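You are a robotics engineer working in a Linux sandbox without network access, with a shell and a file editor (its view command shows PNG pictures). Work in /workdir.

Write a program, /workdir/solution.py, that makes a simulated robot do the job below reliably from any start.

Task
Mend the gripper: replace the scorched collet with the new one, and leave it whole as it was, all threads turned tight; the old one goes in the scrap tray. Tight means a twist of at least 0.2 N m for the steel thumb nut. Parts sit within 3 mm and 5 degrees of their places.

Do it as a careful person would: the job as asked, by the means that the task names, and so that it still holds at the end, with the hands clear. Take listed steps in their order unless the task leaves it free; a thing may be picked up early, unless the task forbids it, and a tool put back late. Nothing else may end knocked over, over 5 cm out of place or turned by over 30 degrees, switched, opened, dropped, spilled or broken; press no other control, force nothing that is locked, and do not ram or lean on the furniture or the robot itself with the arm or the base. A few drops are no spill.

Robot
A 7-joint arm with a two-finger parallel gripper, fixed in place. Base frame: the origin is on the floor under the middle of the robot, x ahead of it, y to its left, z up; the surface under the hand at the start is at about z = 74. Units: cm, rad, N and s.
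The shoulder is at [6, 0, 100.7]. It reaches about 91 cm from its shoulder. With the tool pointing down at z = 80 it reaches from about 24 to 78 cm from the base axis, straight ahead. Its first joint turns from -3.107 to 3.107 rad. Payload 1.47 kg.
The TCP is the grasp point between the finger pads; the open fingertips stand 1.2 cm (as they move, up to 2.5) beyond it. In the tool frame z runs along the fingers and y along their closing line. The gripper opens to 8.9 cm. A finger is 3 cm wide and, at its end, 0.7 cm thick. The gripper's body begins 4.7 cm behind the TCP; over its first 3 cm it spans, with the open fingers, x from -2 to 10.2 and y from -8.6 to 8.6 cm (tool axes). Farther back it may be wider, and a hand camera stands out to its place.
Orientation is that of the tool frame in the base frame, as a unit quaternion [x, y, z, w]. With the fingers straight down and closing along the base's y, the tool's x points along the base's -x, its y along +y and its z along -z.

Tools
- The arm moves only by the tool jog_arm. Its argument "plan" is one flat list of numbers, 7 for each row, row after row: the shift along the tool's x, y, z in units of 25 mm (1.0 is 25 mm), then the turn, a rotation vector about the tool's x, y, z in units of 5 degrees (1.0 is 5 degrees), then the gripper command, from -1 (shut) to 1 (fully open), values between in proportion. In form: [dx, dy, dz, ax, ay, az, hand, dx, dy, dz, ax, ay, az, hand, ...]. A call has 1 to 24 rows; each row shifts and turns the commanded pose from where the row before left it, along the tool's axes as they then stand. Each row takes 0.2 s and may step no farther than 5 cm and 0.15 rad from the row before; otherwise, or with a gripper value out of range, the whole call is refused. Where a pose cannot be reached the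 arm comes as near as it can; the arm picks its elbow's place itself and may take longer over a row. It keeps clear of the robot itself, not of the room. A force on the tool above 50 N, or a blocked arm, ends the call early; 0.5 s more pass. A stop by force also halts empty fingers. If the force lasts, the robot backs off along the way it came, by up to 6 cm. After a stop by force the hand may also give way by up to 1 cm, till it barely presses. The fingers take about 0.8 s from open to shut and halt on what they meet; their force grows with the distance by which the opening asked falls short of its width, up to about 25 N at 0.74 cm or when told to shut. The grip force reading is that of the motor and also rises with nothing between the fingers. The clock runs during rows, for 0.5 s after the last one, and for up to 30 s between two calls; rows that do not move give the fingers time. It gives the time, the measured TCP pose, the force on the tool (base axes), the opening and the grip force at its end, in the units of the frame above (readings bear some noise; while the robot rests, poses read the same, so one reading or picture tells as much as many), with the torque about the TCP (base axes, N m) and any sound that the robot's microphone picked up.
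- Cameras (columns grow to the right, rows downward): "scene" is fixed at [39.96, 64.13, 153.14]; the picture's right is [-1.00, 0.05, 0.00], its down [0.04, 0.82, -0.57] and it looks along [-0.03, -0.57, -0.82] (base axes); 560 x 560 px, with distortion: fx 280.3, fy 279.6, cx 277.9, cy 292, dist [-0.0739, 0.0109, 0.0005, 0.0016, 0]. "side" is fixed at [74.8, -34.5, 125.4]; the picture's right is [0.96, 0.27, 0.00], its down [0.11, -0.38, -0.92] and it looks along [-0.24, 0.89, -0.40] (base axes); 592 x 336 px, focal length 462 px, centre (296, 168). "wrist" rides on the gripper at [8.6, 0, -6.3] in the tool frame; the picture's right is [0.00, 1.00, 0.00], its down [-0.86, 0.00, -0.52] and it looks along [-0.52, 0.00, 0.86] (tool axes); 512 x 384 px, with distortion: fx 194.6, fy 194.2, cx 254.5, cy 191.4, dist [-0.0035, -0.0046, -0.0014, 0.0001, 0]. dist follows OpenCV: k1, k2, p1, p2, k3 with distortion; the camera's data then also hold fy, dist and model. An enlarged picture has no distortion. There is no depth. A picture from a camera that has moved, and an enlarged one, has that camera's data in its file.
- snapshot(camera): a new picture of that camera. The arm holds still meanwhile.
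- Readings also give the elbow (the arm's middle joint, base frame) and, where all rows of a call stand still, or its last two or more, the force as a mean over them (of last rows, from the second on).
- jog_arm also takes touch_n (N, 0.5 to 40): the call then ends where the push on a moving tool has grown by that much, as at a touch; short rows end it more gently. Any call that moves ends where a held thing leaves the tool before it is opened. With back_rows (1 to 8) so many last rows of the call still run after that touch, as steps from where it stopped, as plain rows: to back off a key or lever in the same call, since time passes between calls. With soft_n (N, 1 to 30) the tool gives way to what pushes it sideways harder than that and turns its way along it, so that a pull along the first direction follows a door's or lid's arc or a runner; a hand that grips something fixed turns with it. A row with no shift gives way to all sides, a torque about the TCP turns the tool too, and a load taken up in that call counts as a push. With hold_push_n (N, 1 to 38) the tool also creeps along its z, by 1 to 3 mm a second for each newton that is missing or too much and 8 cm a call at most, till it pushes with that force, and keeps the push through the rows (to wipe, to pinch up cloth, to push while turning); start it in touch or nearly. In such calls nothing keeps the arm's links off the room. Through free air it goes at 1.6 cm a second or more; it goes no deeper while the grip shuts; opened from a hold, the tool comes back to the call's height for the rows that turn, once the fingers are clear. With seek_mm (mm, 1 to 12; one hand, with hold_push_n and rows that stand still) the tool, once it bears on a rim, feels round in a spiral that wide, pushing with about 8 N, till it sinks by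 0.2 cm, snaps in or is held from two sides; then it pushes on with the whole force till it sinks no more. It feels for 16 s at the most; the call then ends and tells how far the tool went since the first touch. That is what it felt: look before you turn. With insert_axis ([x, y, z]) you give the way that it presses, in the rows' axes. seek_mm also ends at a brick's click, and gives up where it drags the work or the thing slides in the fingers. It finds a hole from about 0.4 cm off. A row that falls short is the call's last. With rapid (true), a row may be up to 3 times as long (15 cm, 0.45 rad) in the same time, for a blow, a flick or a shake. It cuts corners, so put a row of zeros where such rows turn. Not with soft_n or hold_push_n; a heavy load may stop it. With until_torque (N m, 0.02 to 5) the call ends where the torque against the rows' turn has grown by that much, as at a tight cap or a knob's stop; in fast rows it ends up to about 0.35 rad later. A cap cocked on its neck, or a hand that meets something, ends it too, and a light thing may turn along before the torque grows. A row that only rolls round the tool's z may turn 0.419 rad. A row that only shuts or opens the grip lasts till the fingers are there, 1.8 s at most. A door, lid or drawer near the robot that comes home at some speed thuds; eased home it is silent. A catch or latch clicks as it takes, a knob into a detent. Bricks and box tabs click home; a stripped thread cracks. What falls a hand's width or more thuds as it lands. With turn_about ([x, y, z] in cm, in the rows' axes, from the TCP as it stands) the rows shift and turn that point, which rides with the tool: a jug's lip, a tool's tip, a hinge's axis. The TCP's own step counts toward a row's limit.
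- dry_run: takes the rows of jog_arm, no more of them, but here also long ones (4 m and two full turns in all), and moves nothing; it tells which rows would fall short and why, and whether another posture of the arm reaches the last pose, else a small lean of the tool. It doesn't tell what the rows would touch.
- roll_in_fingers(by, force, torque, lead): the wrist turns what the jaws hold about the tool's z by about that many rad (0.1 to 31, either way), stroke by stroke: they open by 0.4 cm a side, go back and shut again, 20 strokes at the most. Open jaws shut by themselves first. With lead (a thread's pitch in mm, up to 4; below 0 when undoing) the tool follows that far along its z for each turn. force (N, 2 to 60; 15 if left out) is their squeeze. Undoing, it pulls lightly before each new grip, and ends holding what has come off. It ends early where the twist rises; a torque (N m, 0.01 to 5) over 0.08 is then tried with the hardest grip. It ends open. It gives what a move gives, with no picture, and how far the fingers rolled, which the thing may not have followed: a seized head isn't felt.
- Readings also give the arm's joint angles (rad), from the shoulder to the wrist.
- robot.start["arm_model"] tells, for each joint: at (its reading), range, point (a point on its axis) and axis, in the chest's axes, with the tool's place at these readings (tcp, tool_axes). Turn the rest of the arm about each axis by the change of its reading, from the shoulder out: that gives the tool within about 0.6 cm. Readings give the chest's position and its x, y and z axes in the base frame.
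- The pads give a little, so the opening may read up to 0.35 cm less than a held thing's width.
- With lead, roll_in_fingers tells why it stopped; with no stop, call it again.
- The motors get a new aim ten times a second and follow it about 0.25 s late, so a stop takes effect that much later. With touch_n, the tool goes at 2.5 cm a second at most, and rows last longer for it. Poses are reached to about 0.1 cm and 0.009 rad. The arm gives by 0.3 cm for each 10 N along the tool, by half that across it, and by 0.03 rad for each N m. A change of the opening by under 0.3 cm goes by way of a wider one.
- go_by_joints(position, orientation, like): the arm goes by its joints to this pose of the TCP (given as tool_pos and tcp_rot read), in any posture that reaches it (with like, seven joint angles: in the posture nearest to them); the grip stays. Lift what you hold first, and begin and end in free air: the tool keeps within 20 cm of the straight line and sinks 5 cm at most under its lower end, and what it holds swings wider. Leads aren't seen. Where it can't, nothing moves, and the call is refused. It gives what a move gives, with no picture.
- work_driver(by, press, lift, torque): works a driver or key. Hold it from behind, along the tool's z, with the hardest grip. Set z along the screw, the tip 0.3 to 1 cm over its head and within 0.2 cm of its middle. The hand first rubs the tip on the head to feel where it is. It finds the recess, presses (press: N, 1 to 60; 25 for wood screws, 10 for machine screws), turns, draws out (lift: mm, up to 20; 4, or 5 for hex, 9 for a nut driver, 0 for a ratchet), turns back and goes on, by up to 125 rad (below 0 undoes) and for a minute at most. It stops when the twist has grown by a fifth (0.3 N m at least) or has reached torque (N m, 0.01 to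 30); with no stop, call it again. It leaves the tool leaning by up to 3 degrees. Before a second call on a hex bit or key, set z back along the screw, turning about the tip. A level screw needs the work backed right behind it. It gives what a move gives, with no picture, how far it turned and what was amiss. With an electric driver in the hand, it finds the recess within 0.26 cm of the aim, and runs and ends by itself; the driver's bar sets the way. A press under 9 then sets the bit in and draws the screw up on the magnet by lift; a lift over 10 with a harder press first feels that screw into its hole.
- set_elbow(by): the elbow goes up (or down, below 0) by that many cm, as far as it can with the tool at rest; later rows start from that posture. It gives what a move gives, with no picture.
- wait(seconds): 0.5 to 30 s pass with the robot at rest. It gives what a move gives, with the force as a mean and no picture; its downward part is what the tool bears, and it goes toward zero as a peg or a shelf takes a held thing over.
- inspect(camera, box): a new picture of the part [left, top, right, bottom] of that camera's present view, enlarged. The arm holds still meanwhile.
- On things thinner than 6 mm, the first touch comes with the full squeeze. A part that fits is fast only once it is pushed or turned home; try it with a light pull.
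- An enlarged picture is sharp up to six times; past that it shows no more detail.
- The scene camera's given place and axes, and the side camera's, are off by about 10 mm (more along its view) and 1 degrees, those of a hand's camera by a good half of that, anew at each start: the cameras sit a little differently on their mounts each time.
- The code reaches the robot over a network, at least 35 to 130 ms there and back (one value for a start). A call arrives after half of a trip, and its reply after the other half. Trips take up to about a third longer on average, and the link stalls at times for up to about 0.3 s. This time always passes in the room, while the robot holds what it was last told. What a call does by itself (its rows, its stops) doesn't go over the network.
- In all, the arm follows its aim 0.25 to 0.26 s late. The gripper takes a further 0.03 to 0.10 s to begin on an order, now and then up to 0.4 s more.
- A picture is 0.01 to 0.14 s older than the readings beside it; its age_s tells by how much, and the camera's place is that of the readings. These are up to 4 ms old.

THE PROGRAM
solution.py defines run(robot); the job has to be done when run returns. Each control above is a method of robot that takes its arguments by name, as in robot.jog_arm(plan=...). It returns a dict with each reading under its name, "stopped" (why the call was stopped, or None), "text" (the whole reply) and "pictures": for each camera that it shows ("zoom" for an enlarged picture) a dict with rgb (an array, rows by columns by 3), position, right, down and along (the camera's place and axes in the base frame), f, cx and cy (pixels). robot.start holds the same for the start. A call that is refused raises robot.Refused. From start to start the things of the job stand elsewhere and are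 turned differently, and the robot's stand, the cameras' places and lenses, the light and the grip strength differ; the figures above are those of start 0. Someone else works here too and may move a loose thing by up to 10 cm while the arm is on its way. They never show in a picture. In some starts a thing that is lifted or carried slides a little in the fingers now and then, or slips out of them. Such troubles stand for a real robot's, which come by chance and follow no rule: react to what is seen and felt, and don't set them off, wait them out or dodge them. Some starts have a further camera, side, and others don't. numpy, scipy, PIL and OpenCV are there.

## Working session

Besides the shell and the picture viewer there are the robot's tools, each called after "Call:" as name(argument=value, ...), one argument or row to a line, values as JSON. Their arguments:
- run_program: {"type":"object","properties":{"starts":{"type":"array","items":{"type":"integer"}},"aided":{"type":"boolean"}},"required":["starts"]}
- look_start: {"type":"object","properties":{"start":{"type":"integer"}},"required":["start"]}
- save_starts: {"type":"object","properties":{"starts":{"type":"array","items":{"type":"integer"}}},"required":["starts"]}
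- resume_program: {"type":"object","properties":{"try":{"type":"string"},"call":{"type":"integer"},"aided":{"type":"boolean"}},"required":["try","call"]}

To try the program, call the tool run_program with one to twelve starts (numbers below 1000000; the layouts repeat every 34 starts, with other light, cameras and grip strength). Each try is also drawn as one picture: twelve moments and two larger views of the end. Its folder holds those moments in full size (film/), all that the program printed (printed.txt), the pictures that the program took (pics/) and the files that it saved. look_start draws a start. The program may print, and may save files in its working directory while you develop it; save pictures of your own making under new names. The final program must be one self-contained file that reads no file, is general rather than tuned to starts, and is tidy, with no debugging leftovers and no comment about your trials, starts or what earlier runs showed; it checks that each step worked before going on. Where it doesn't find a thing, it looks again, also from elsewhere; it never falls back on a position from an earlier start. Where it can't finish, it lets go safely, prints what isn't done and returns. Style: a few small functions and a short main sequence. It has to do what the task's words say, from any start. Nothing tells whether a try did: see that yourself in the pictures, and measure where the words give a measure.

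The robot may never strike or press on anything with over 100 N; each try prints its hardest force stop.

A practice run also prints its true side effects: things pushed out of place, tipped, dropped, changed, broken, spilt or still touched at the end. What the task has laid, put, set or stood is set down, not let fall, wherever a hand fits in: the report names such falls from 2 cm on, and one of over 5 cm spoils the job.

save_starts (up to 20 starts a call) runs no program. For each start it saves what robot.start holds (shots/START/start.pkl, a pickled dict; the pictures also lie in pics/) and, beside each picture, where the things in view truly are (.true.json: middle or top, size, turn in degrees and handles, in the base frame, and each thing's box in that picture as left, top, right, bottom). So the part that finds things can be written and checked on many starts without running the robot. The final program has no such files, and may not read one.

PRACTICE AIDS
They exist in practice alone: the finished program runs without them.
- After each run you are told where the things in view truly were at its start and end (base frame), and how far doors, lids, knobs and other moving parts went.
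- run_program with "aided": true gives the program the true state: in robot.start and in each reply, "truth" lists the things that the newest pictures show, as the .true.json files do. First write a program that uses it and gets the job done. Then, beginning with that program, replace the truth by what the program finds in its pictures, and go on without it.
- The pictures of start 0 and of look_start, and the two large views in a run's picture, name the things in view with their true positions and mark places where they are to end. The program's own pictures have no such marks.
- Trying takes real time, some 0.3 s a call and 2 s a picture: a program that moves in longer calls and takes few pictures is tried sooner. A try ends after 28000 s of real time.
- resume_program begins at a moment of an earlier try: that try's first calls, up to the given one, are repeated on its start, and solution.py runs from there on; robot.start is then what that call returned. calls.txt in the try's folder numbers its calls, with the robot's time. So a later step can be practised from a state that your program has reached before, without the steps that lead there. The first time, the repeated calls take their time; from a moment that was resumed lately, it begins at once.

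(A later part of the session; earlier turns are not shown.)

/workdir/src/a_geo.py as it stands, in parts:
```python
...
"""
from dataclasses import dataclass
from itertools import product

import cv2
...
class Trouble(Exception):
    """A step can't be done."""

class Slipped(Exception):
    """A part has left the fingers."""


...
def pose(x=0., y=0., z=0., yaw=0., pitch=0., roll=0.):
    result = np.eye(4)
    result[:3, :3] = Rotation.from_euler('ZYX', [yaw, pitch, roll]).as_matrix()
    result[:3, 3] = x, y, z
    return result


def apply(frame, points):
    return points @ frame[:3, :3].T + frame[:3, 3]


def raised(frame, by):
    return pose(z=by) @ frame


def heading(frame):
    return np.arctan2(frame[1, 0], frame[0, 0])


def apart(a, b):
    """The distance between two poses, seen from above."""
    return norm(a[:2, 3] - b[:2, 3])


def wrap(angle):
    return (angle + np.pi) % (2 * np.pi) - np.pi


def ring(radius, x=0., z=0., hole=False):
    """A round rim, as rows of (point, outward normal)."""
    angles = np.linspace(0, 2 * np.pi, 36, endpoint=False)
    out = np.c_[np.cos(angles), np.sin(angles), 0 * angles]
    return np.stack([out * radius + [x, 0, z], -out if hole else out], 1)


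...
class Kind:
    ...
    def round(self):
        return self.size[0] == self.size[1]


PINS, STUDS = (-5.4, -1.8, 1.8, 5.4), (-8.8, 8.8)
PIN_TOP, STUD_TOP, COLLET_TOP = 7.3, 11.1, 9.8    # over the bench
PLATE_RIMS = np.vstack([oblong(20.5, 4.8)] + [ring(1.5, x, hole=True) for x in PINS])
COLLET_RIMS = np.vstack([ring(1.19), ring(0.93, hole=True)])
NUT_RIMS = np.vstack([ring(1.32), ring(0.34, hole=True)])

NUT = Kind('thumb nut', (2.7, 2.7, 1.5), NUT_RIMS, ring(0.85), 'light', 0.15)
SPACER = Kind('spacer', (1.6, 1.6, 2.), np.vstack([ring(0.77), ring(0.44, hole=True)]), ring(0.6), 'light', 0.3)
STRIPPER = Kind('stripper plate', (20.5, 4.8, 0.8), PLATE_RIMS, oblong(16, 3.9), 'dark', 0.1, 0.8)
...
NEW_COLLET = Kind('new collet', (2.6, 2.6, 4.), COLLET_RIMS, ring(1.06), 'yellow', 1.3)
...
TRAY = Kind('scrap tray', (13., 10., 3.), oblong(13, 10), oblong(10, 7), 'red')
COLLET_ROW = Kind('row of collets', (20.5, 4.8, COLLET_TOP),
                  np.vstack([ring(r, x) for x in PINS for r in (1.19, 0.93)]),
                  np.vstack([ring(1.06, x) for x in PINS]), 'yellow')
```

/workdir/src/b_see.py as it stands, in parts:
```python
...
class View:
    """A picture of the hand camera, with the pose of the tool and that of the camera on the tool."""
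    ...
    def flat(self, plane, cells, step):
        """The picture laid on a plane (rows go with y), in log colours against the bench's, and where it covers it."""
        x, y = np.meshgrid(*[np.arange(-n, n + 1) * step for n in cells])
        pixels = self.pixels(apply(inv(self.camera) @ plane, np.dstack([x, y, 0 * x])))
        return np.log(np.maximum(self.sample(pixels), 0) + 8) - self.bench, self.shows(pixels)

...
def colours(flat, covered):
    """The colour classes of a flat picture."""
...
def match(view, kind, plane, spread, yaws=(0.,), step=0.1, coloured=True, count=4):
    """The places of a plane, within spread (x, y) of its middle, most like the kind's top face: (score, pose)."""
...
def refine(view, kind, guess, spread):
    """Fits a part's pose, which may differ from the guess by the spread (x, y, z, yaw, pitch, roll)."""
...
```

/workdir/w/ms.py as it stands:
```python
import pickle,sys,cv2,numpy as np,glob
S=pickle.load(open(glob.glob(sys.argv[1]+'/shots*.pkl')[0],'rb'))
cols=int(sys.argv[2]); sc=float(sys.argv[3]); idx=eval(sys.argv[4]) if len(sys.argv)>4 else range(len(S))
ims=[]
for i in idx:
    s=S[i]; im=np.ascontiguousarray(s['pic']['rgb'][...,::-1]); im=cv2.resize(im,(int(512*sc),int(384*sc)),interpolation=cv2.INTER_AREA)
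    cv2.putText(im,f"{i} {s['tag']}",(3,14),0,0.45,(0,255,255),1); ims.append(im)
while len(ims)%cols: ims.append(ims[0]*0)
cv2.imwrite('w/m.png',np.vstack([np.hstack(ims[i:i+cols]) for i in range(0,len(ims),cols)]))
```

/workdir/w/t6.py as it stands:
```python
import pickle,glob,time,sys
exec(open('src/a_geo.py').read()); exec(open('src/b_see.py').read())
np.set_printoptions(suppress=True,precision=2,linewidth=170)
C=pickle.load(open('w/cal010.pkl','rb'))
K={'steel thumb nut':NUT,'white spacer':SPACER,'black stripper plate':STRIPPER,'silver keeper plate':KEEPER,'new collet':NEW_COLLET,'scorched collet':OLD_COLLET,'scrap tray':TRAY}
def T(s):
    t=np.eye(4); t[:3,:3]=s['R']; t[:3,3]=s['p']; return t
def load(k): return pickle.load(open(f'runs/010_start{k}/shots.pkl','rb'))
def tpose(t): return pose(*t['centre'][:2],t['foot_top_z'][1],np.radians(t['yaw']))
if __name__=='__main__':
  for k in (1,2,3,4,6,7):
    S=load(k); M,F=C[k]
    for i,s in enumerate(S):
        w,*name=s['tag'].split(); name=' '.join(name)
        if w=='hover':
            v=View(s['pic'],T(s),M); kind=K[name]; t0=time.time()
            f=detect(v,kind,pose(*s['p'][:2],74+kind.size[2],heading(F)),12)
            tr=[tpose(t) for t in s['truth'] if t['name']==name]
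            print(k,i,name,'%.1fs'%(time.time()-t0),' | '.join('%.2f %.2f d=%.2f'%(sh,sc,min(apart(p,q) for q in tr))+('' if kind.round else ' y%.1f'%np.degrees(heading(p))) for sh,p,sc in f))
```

Call:
run_program(
  starts=[2,4,7],
  aided=true,
)

```text
start 2: the program ran to its end; ended at 398 s after 265 calls; force stops 0; side effects: none; picture: runs/012_start2/film.png
truly, at the start (base frame, cm): collet middle [60.2, 32.5, 81.8], turned -45.0 degrees; new collet middle [81.7, 22.8, 76.0], turned -35.0 degrees; collet middle [65.3, 27.4, 81.8], turned -45.0 degrees; collet middle [67.8, 24.8, 81.8], turned -45.0 degrees; silver keeper plate middle [64.0, 28.6, 80.6], turned -45.0 degrees; black stripper plate middle [64.0, 28.6, 83.4], turned -45.0 degrees; white spacer middle [57.8, 34.9, 82.0], turned -45.0 degrees; white spacer middle [70.2, 22.4, 82.0], turned -45.0 degrees; steel thumb nut middle [57.8, 34.9, 84.5], turned -45.0 degrees; steel thumb nut middle [70.2, 22.4, 84.5], turned -45.0 degrees; scorched collet middle [62.7, 29.9, 81.8], turned -45.0 degrees; scrap top [41.3, 48.1, 74.4], turned -31.0 degrees
truly, at the end (base frame, cm): collet middle [60.2, 32.5, 81.8], turned -45.0 degrees; new collet middle [81.7, 22.8, 76.0], turned -35.0 degrees; collet middle [65.3, 27.4, 81.8], turned -45.0 degrees; collet middle [67.8, 24.8, 81.8], turned -45.0 degrees; silver keeper plate middle [64.0, 28.6, 80.6], turned -45.0 degrees; black stripper plate middle [64.0, 28.6, 83.4], turned -45.0 degrees; white spacer middle [57.8, 34.9, 82.0], turned -45.0 degrees; white spacer middle [70.2, 22.4, 82.0], turned -45.0 degrees; steel thumb nut middle [57.8, 34.9, 84.5], turned -45.0 degrees; steel thumb nut middle [70.2, 22.4,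 84.5], turned -45.0 degrees; scorched collet middle [62.7, 29.9, 81.8], turned -45.0 degrees; scrap top [41.3, 48.1, 74.4], turned -31.0 degrees; leaflet middle [78.4, 50.7, 87.3], turned -48.0 degrees; scrap tray middle [41.3, 48.1, 75.5], turned -31.0 degrees

start 4: the program ran to its end; ended at 578 s after 421 calls; force stops 0; side effects: none; picture: runs/012_start4/film.png
truly, at the start (base frame, cm): collet middle [56.6, 36.0, 81.8], turned -45.0 degrees; new collet middle [63.6, 14.9, 76.0], turned 13.0 degrees; collet middle [61.7, 30.9, 81.8], turned -45.0 degrees; collet middle [64.3, 28.4, 81.8], turned -45.0 degrees; silver keeper plate middle [60.5, 32.2, 80.6], turned -45.0 degrees; black stripper plate middle [60.5, 32.2, 83.4], turned -45.0 degrees; white spacer middle [54.2, 38.4, 82.0], turned -45.0 degrees; white spacer middle [66.7, 26.0, 82.0], turned -45.0 degrees; steel thumb nut middle [54.2, 38.4, 84.5], turned -45.0 degrees; steel thumb nut middle [66.7, 26.0, 84.5], turned -45.0 degrees; scorched collet middle [59.2, 33.4, 81.8], turned -45.0 degrees; scrap top [38.6, 46.0, 74.4], turned -72.0 degrees; scrap tray middle [38.6, 46.0, 75.5], turned -72.0 degrees
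truly, at the end (base frame, cm): collet middle [56.6, 36.0, 81.8], turned -45.0 degrees; new collet middle [63.6, 14.9, 76.0], turned 13.0 degrees; collet middle [61.7, 30.9, 81.8], turned -45.0 degrees; collet middle [64.3, 28.4, 81.8], turned -45.0 degrees; silver keeper plate middle [60.5, 32.2, 80.6], turned -45.0 degrees; black stripper plate middle [60.5, 32.2, 83.4], turned -45.0 degrees; white spacer middle [66.7, 26.0, 82.0], turned -45.0 degrees; steel thumb nut middle [54.2, 38.4, 84.5], turned -58.0 degrees; steel thumb nut middle [66.7, 26.0, 84.5], turned -45.0 degrees; scorched collet middle [59.2, 33.4, 81.8], turned -45.0 degrees; scrap top [38.6, 46.0, 74.4], turned -72.0 degrees; leaflet middle [74.0, 53.2, 87.3], turned -43.0 degrees; scrap tray middle [38.6, 46.0, 75.5], turned -72.0 degrees

start 7: the program ran to its end; ended at 545 s after 409 calls; force stops 0; side effects: none; picture: runs/012_start7/film.png
truly, at the start (base frame, cm): collet middle [60.5, -14.6, 81.8], turned -90.0 degrees; new collet middle [57.9, -37.4, 76.0], turned 109.0 degrees; collet middle [60.5, -21.8, 81.8], turned -90.0 degrees; collet middle [60.5, -25.4, 81.8], turned -90.0 degrees; silver keeper plate middle [60.5, -20.0, 80.6], turned -90.0 degrees; black stripper plate middle [60.5, -20.0, 83.4], turned -90.0 degrees; white spacer middle [60.5, -11.2, 82.0], turned -90.0 degrees; white spacer middle [60.5, -28.8, 82.0], turned -90.0 degrees; steel thumb nut middle [60.5, -11.2, 84.5], turned -90.0 degrees; steel thumb nut middle [60.5, -28.8, 84.5], turned -90.0 degrees; scorched collet middle [60.5, -18.2, 81.8], turned -90.0 degrees; scrap top [53.1, 8.2, 74.4], turned -62.0 degrees
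truly, at the end (base frame, cm): collet middle [60.5, -14.6, 81.8], turned -90.0 degrees; new collet middle [57.9, -37.4, 76.0], turned 109.0 degrees; collet middle [60.5, -21.8, 81.8], turned -90.0 degrees; collet middle [60.5, -25.4, 81.8], turned -90.0 degrees; silver keeper plate middle [60.5, -20.0, 80.6], turned -90.0 degrees; black stripper plate middle [60.5, -20.0, 83.4], turned -90.0 degrees; white spacer middle [60.5, -11.2, 82.0], turned -90.0 degrees; white spacer middle [60.6, -28.8, 82.0], turned -90.0 degrees; steel thumb nut middle [60.5, -11.2, 84.5], turned -107.0 degrees; steel thumb nut middle [60.5, -28.8, 84.5], turned -90.0 degrees; scorched collet middle [60.5, -18.2, 81.8], turned -90.0 degrees; scrap top [53.1, 8.2, 74.4], turned -62.0 degrees; scrap tray middle [53.1, 8.2, 75.5], turned -62.0 degrees; leaflet middle [89.9, -11.3, 87.3], turned -72.0 degrees
```

```bash
cd /workdir; for k in 2 4 7; do echo; grep -h -E 'RESULT|ROLL|reset' runs/012_start$k/log.txt | cut -c1-200 | tr '\n' ' ' | sed 's/RESULT/\n/g'; done
```

```text
 grip 28.2 
 slow 1.2 24 deg    reset to 0 
 medium 2.4 24 deg    reset to 0 
 fast 4 28 deg    reset to 0 ROLL None 2.007 2 
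 roll 60 .5 23 deg    reset to 0 ROLL the twist at the wrist rose to the torque asked for 0.035 2 
 roll 60 .25 16 deg    reset to 14 ROLL it turns too hard, or the strokes slip, at about 0.42 N m 0.367 2 
 roll 60 23 deg    reset to 2 
 until 0.20 rate 0.05 stopped True at 3 7 deg    reset to 0 
 until 0.20 rate 0.20 stopped True at 9 13 deg    reset to 1 
 until 0.25 rate 0.05 stopped True at 10 11 deg    reset to 0 
 until 0.25 rate 0.20 stopped True at 11 13 deg    reset to 1 
 until 0.30 rate 0.05 stopped True at 13 14 deg    reset to 0 
 until 0.30 rate 0.20 stopped True at 18 16 deg    reset to 3 
 until 0.35 rate 0.05 stopped True at 46 20 deg    reset to 1 
 until 0.35 rate 0.20 stopped True at 50 25 deg    reset to 0 

 grip 22.2 
 slow 1.2 22 deg    reset to 1 
 medium 2.4 22 deg    reset to 2 
 fast 4 24 deg    reset to 11 ROLL None 2.007 2 
 roll 60 .5 17 deg    reset to 13 ROLL the twist at the wrist rose to the torque asked for 0.192 2 
 roll 60 .25 15 deg    reset to 13 ROLL it turns too hard, or the strokes slip, at about 0.39 N m 0.192 2 
 roll 60 13 deg    reset to 12 
 until 0.20 rate 0.05 stopped True at 9 12 deg    reset to 10 
 until 0.20 rate 0.20 stopped True at 11 13 deg    reset to 12 
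 until 0.25 rate 0.05 stopped True at 12 13 deg    reset to 11 
 until 0.25 rate 0.20 stopped True at 14 16 deg    reset to 14 
 until 0.30 rate 0.05 stopped True at 14 14 deg    reset to 13 
 until 0.30 rate 0.20 stopped True at 44 17 deg    reset to 13 
 until 0.35 rate 0.05 stopped True at 14 14 deg    reset to 13 
 until 0.35 rate 0.20 stopped False at 114 17 deg    reset to 13 

 grip 21.9 
 slow 1.2 23 deg    reset to 13 
 medium 2.4 22 deg    reset to 2 
 fast 4 25 deg    reset to 0 ROLL None 2.007 2 
 roll 60 .5 23 deg    reset to 0 ROLL the twist at the wrist rose to the torque asked for 0.017 2 
 roll 60 .25 18 deg    reset to 16 ROLL it turns too hard, or the strokes slip, at about 0.49 N m 0.192 2 
 roll 60 20 deg    reset to 15 
 until 0.20 rate 0.05 stopped True at 6 15 deg    reset to 0 
 until 0.20 rate 0.20 stopped True at 38 17 deg    reset to 15 
 until 0.25 rate 0.05 stopped True at 7 15 deg    reset to 14 
 until 0.25 rate 0.20 stopped True at 10 19 deg    reset to 16 
 until 0.30 rate 0.05 stopped True at 10 17 deg    reset to 15 
 until 0.30 rate 0.20 stopped True at 13 16 deg    reset to 15 
 until 0.35 rate 0.05 stopped True at 8 15 deg    reset to 13 
 until 0.35 rate 0.20 stopped True at 15 19 deg    reset to 17 
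```

```bash
cd /workdir; python3 - <<'E'
import pickle,cv2,numpy as np
S=pickle.load(open('runs/010_start6/shots.pkl','rb'))
print([(i,s['tag']) for i,s in enumerate(S)])
E
ls runs/010_start6/film | head -20; python3 w/ms.py runs/010_start6 3 1 "[1,4,5,7,13,14]"
```

```text
[(0, 'over first'), (1, 'cal'), (2, 'cal'), (3, 'cal'), (4, 'cal'), (5, 'cal'), (6, 'cal'), (7, 'cal'), (8, 'cal'), (9, 'cal'), (10, 'cal'), (11, 'cal'), (12, 'cal'), (13, 'newfar'), (14, 'tilted new collet'), (15, 'tilted2 new collet'), (16, 'lifted steel thumb nut'), (17, 'carried steel thumb nut'), (18, 'lifted steel thumb nut'), (19, 'carried steel thumb nut'), (20, 'lifted black stripper plate'), (21, 'carried black stripper plate'), (22, 'lifted white spacer'), (23, 'carried white spacer'), (24, 'lifted white spacer'), (25, 'carried white spacer'), (26, 'lifted silver keeper plate'), (27, 'carried silver keeper plate'), (28, 'lifted scorched collet'), (29, 'carried scorched collet'), (30, 'over apart'), (31, 'hover new collet'), (32, 'lost new collet'), (33, 'over lost new collet'), (34, 'hover silver keeper plate'), (35, 'lifted silver keeper plate'), (36, 'carried silver keeper plate'), (37, 'hover white spacer'), (38, 'lifted white spacer'), (39, 'carried white spacer'), (40, 'hover white spacer'), (41, 'lifted white spacer'), (42, 'carried white spacer'), (43, 'hover black stripper plate'), (44, 'lifted black stripper plate'), (45, 'carried black stripper plate'), (46, 'hover steel thumb nut'), (47, 'lifted steel thumb nut'), (48, 'carried steel thumb nut'), (49, 'tight'), (50, 'tight'), (51, 'tight'), (52, 'tight'), (53, 'tight'), (54, 'tight'), (55, 'hover steel thumb nut'), (56, 'lifted steel thumb nut'), (57, 'carried steel thumb nut'), (58, 'tight'), (59, 'tight'), (60, 'tight'), (61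, 'over end')]
00_0s.png
01_38s.png
02_79s.png
03_105s.png
04_155s.png
05_217s.png
06_306s.png
07_426s.png
08_601s.png
09_731s.png
10_869s.png
11_977s.png
```

View /workdir/w/m.png

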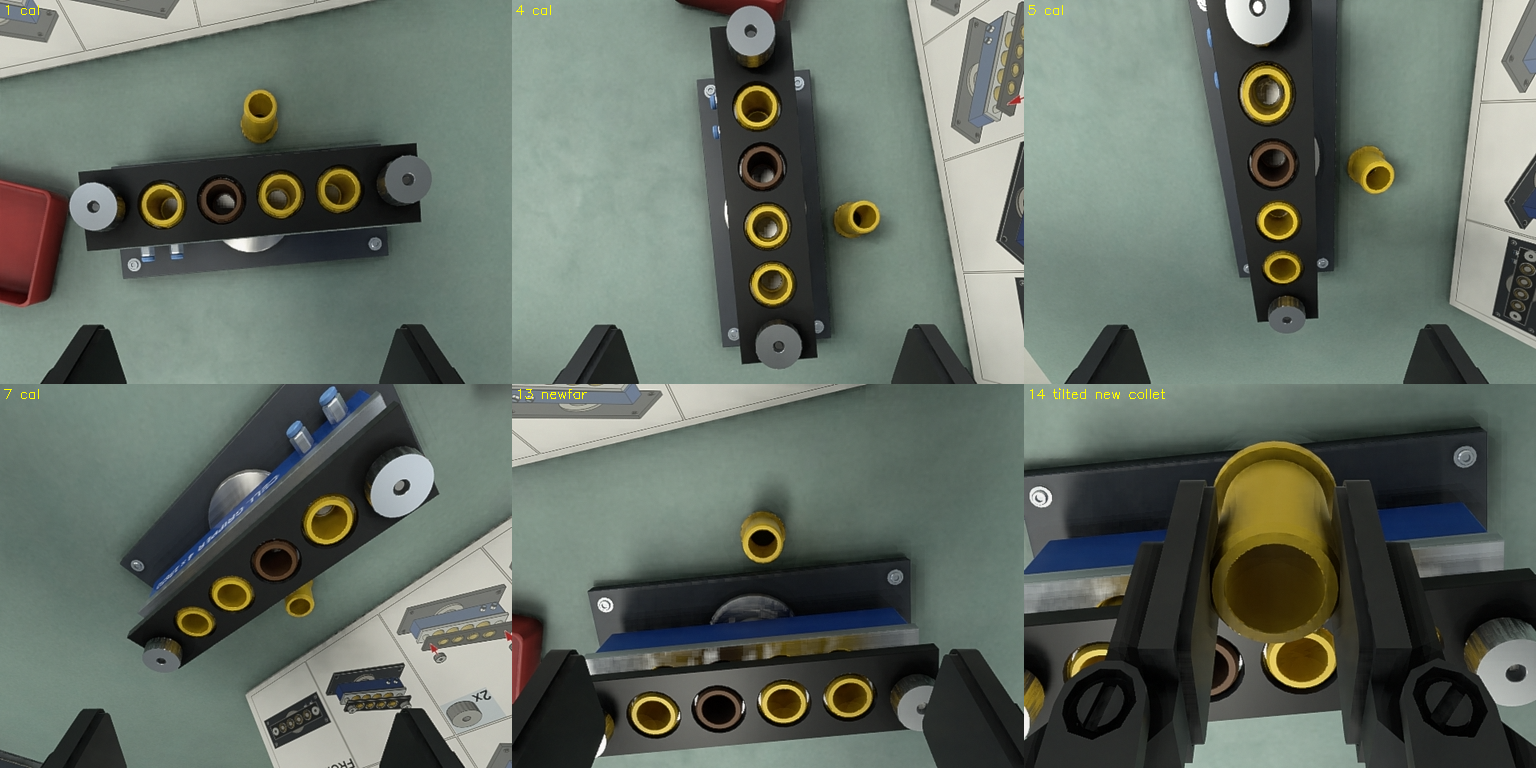

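```bash
cd /workdir; python3 - <<'E'
s=open('src/a_geo.py').read()
s=s.replace('''from dataclasses import dataclass
from itertools import product
''','''from contextlib import suppress
from dataclasses import dataclass
from itertools import product
''').replace('''class Slipped(Exception):
    """A part has left the fingers."""
''','''class Missed(Trouble):
    """A part isn't in the fingers as it should be, and has to be taken anew."""
''').replace('''def heading(frame):''','''def at_height(frame, z):
    return raised(frame, z - frame[2, 3])


def turned_to(frame, yaw):
    """A level frame at the same point."""
    return pose(*frame[:3, 3], yaw)


def heading(frame):''').replace('''def ring(''','''def gap(points, top, size):
    """How far points are beside or above a box."""
    x, y, z = apply(inv(top), points).T
    return np.max([abs(x) - size[0] / 2, abs(y) - size[1] / 2, z], 0)


def ring(''').replace("(2.7, 2.7, 1.5)","(2.7, 2.7, 1.45)").replace("ring(0.77), ring(0.44, hole=True)","ring(0.76), ring(0.435, hole=True)")
s=s.replace('''PINS, STUDS = (-5.4, -1.8, 1.8, 5.4), (-8.8, 8.8)
PIN_TOP, STUD_TOP, COLLET_TOP = 7.3, 11.1, 9.8    # over the bench
''','''@dataclass(eq=False)
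class Part:
    kind: Kind
    place: np.ndarray           # where it was last seen or put
    home: np.ndarray = None     # its place in the gripper that is mended
    spot: np.ndarray = None     # where it may wait on the bench


BENCH = 74.
PINS, STUDS = (-5.4, -1.8, 1.8, 5.4), (-8.8, 8.8)                  # along the gripper
KEEPER_TOP, PIN_TOP, COLLET_TOP, STUD_TOP = 7., 7.3, 9.8, 11.1     # over the bench
LEAD, THREAD = 0.1, 0.6                                            # a nut's travel in one turn, and in all
''')
s=s.replace('''COLLET_RIMS = ''','''COLLET_RIMS = ''')
open('src/a_geo.py','w').write(s)
E
cat > src/c_arm.py <<'E'


# ---------------------------------------------------------------- moving

SHOULDER = np.array([6., 0., 100.7])
DOWN = pose(roll=np.pi)
LOOK = -0.54            # the tool's pitch at which the hand camera looks straight down
SWING = 2.4             # how far the wrist may turn either way
OPEN = 8.87
SAFE_Z, HIGH_Z = BENCH + 16, BENCH + 30


def polar(tool):
    """A tool pose as (azimuth, radius, z, yaw against the azimuth, pitch, roll)."""
    x, y, _ = tool[:3, 3] - SHOULDER
    yaw, pitch, roll = Rotation.from_matrix((tool @ DOWN)[:3, :3]).as_euler('ZYX')
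    return np.array([np.arctan2(y, x), np.hypot(x, y), tool[2, 3], wrap(yaw - np.arctan2(y, x)), pitch, roll])


def tool_at(azimuth, radius, z, yaw=0., pitch=0., roll=0.):
    return pose(*SHOULDER[:2], z, azimuth) @ pose(radius, 0, 0, yaw, pitch, roll) @ DOWN


def reach_left(tool):
    """How much farther the arm could stretch at this pose."""
    wrist = apply(tool, np.array([0, 0, -24.7])) - SHOULDER
    along = wrist @ tool[:3, 2]
    return 64.9 - np.hypot(along, np.sqrt(wrist @ wrist - along ** 2) - 7.6)


def fingertip(opening):
    """How far the fingertips stand beyond the TCP."""
    return np.sqrt(5.5 ** 2 - (opening / 2 - 0.89) ** 2) - 3


def hand_outline(opening):
    """Points on the underside of the hand: fingers, linkage, camera and wrist."""
    tip = fingertip(opening)
    fingers = [(x, side * (opening / 2 + out), tip - up)
               for x, side, (out, up) in product((-1.5, 0, 1.5), (-1, 1), ((0, 0), (0.7, 0), (2.5, 3.5)))]
    linkage = product((-2, 2), np.linspace(-8.6, 8.6, 9), [-4.7])
    camera = product(np.linspace(4, 10.2, 4), (-2, 2), [-4.7])
    return np.array([*fingers, *linkage, *camera, *ring(6, z=-8)[::3, 0]])


class Arm:
    """Moves the tool from its measured pose, and takes the hand camera's pictures."""

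    def __init__(self, robot):
        self.robot, self.opening, self.lens = robot, OPEN, robot.start['pictures']['wrist']
        self.note(robot.start)
        camera = np.eye(4)
        camera[:3] = np.transpose([self.lens[key] for key in ('right', 'down', 'along', 'position')])
        self.mount = inv(self.tool) @ camera

    @property
    def z(self):
        return self.tool[2, 3]

    def note(self, reply):
        self.tool = pose(*reply['tool_pos'])
        self.tool[:3, :3] = Rotation.from_quat(reply['tcp_rot']).as_matrix()
        self.width, self.force = reply['gripper_width'], np.array(reply['contact_force'])
        if self.opening == 0 and (self.width < 0.8 or 'left the tool' in str(reply['stopped'])):
            raise Missed('the fingers are empty')

    def follow(self, path, **stops):
        """Goes through a list of poses. False if a touch or a twist ended that early."""
        steps = [inv(a) @ b for a, b in zip([self.tool] + path, path)]
        rows = [[*step[:3, 3] / 2.5, *Rotation.from_matrix(step[:3, :3]).as_rotvec(degrees=True) / 5,
                 2 * self.opening / OPEN - 1] for step in steps]
        for first in range(0, len(rows), 24):
            reply = self.robot.jog_arm(plan=np.ravel(rows[first:first + 24]).round(5).tolist(), **stops)
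            self.note(reply)
            if reply['stopped'] and not stops:
                raise Trouble(reply['stopped'])
            if reply['stopped']:
                return False
        return True

    def move(self, goal, step=3.5, rest=1, **stops):
        start = polar(self.tool)
        way = polar(goal) - start
        length = norm([way[0] * (start[1] + max(way[1], 0)), way[1], way[2]])
        count = int(max(length / step, norm([way[0] + way[3], way[4], way[5]]) / 0.12)) + 1
        return self.follow([tool_at(*start + way * k / count) for k in range(1, count + 1)] + [goal] * rest, **stops)

    def travel(self, goal, rest=1):
        """Goes up, across and down again, over all that stands on the bench."""
        if self.z < SAFE_Z - 0.5:
            self.move(at_height(self.tool, SAFE_Z), rest=0)
        self.move(at_height(goal, max(goal[2, 3], SAFE_Z)), rest=rest)
        if goal[2, 3] < SAFE_Z - 0.5:
            self.move(goal)

    def settle(self, goal, within=0.04):
        for _ in range(6):
            self.move(goal)
            if apart(self.tool, goal) < within:
                return

    def feel(self, z, step=0.2):
        """Goes gently up or down to a height, giving way to rubbing. False if something stands in the way."""
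        for _ in range(8):
            before = self.z
            if self.move(at_height(self.tool, z), step, touch_n=6):
                return True
            if abs(self.z - before) < 0.08:
                break
            if norm(self.force[:2]) > 2:
                self.move(pose(*self.force[:2] * 0.015) @ self.tool, rest=0)
        return False

    def spin(self, angle, rate=0.4, rise=0., **stops):
        """Turns the tool about its own axis, clockwise from above."""
        count = int(abs(angle) / rate) + 1
        return self.follow([self.tool @ pose(z=-rise * k / count, yaw=angle * k / count)
                            for k in range(1, count + 1)], **stops)

    def jaws(self, opening):
        self.opening = opening
        self.follow([self.tool] * 2)

    def unfold(self, goal):
        """Goes to the first pose, with the elbow up and the wrist in the middle of its range."""
        start = polar(self.tool)
        self.move(tool_at(*start[:3], np.clip(start[3], -2.2, 2.2)))
        with suppress(self.robot.Refused):
            self.note(self.robot.go_by_joints(position=goal[:3, 3].tolist(), like=[polar(goal)[0], .2, 0, 1.2, 0, 1.2, 0],
                                              orientation=Rotation.from_matrix(goal[:3, :3]).as_quat().tolist()))

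    def view(self, place, span):
        """A picture of all within span of a place."""
        seen = (inv(self.tool @ self.mount) @ place)[:3, 3]
        size = np.array(self.lens['rgb'].shape[1::-1])
        half = size * np.clip(self.lens['f'] * span / seen[2] / size[1], 0.1, 0.5)
        middle = np.clip(self.lens['f'] * seen[:2] / seen[2] + size / 2, half, size - half)
        reply = self.robot.inspect(camera='wrist', box=[round(edge) for edge in (*middle - half, *middle + half)])
        return View(reply['pictures']['zoom'], self.tool, self.mount)

    def look(self, place, span, z=SAFE_Z + 1):
        """Takes the camera over a place, or as near as is safe, and takes a picture."""
        azimuth, radius = polar(place)[:2]
        self.travel(tool_at(azimuth, np.clip(radius - 8, 32, 66), z, pitch=LOOK), rest=3)
        return self.view(place, span)
E
cat > w/t9.py <<'E'
exec(open('w/t6.py').read().split("if __name__")[0]); exec(open('src/c_arm.py').read())
ims=[]
for k in (1,2,3,4,6,7):
    S=load(k); M,F=C[k]; s=S[0]
    cam=np.eye(4); cam[:3]=np.transpose([s['pic'][q] for q in ('right','down','along','position')])
    v=View(s['pic'],T(s),inv(T(s))@cam); t0=time.time()
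    az=polar(T(s))[0]
    f=match(v,COLLET_ROW,tool_at(az,60,83.8)@DOWN,(22,35),np.arange(-np.pi,0,.05),.2)
    print(k,'%.1fs'%(time.time()-t0),['%.2f d=%.2f y=%.2f'%(sc,apart(p,F),wrap(heading(p)-heading(F))) for sc,p in f])
    print('   ',[(round(refine(v,COLLET_ROW,p,[.3,.3,.5,.05,0,0])[1],2)) for sc,p in f])
    v=View(s['pic'],T(s),M)
    fl,cov=v.flat(at_height(F,74),(90,70),.5); m=colours(fl,cov)['bench']
    ims.append(np.vstack([np.clip(np.exp(fl[::-1,:,::-1]+v.bench[::-1]),0,255).astype(np.uint8),np.dstack([m[::-1]*np.uint8(255)]*3)]))
    for kind in (NEW_COLLET,TRAY):
        tr=[tpose(t) for t in s['truth'] if t['name']==kind.name][0]
        f=match(v,kind,at_height(F,74+kind.size[2]),(35,22),[0.] if kind.round else np.arange(-np.pi/2,np.pi/2,.04),.1 if kind.round else .2,count=6)
        print('   ',kind.name,['%.2f d=%.1f'%(sc,apart(p,tr)) for sc,p in f])
cv2.imwrite('w/m.png',cv2.resize(np.hstack(ims),None,fx=1.4,fy=1.4))
E
python3 w/t9.py
```

```text
1 10.9s ['0.62 d=0.52 y=0.01', '0.40 d=3.88 y=0.01', '0.39 d=3.18 y=-0.04', '0.30 d=7.37 y=0.01']
    [np.float32(0.83), np.float32(0.66), np.float32(0.63), np.float32(0.59)]
    new collet ['0.94 d=11.6', '0.91 d=0.1', '0.89 d=14.4', '0.86 d=10.1', '0.32 d=1.8', '0.04 d=14.5']
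    scrap tray ['0.90 d=0.1', '0.24 d=5.7', '0.13 d=5.0', '0.10 d=5.2', '0.09 d=10.8', '0.08 d=6.2']
2 7.9s ['0.63 d=0.46 y=-0.00', '0.39 d=3.16 y=-0.00', '0.38 d=3.98 y=-0.00', '0.30 d=6.77 y=-0.00']
    [np.float32(0.78), np.float32(0.65), np.float32(0.67), np.float32(0.48)]
    new collet ['0.93 d=16.3', '0.90 d=12.7', '0.90 d=0.2', '0.82 d=24.2', '0.59 d=2.3', '0.05 d=15.8']
    scrap tray ['0.89 d=0.0', '0.28 d=5.1', '0.13 d=5.1', '0.13 d=5.0', '0.07 d=5.0', '0.06 d=10.7']
3 9.1s ['0.66 d=0.46 y=0.00', '0.40 d=3.26 y=0.00', '0.39 d=3.83 y=0.00', '0.31 d=7.01 y=0.00']
    [np.float32(0.75), np.float32(0.72), np.float32(0.67), np.float32(0.51)]
    new collet ['0.97 d=17.6', '0.96 d=21.6', '0.89 d=0.1', '0.88 d=29.9', '0.52 d=2.6', '0.05 d=18.8']
    scrap tray ['0.91 d=0.2', '0.28 d=5.0', '0.14 d=5.1', '0.09 d=4.9', '0.07 d=5.1', '0.06 d=9.8']
4 8.0s ['0.65 d=0.36 y=0.03', '0.40 d=3.64 y=-0.02', '0.39 d=3.61 y=-0.02', '0.30 d=7.34 y=-0.02']
    [np.float32(0.7), np.float32(0.66), np.float32(0.67), np.float32(0.5)]
    new collet ['0.94 d=13.3', '0.93 d=16.1', '0.89 d=23.3', '0.87 d=0.2', '0.53 d=2.1', '0.05 d=2.4']
    scrap tray ['0.63 d=0.5', '0.16 d=4.6', '0.12 d=5.6', '0.11 d=5.1', '0.09 d=9.2', '0.08 d=5.2']
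6 7.6s ['0.64 d=0.50 y=-0.01', '0.40 d=3.66 y=-0.01', '0.40 d=3.61 y=-0.01', '0.30 d=7.23 y=-0.01']
    [np.float32(0.72), np.float32(0.64), np.float32(0.65), np.float32(0.45)]
    new collet ['0.95 d=7.1', '0.90 d=8.8', '0.89 d=0.1', '0.86 d=10.4', '0.23 d=1.5', '0.04 d=8.8']
    scrap tray ['0.88 d=0.2', '0.18 d=5.3', '0.14 d=4.9', '0.09 d=5.2', '0.07 d=7.8', '0.06 d=11.2']
7 7.0s ['0.63 d=0.38 y=0.02', '0.39 d=3.89 y=0.02', '0.39 d=3.42 y=0.02', '0.30 d=6.83 y=0.02']
    [np.float32(0.67), np.float32(0.65), np.float32(0.58), np.float32(0.47)]
    new collet ['0.89 d=11.2', '0.88 d=0.2', '0.88 d=15.4', '0.85 d=23.8', '0.51 d=1.9', '0.06 d=13.1']
    scrap tray ['0.38 d=0.2', '0.18 d=5.0', '0.14 d=5.2', '0.08 d=4.9', '0.05 d=5.6', '0.03 d=6.2']
```

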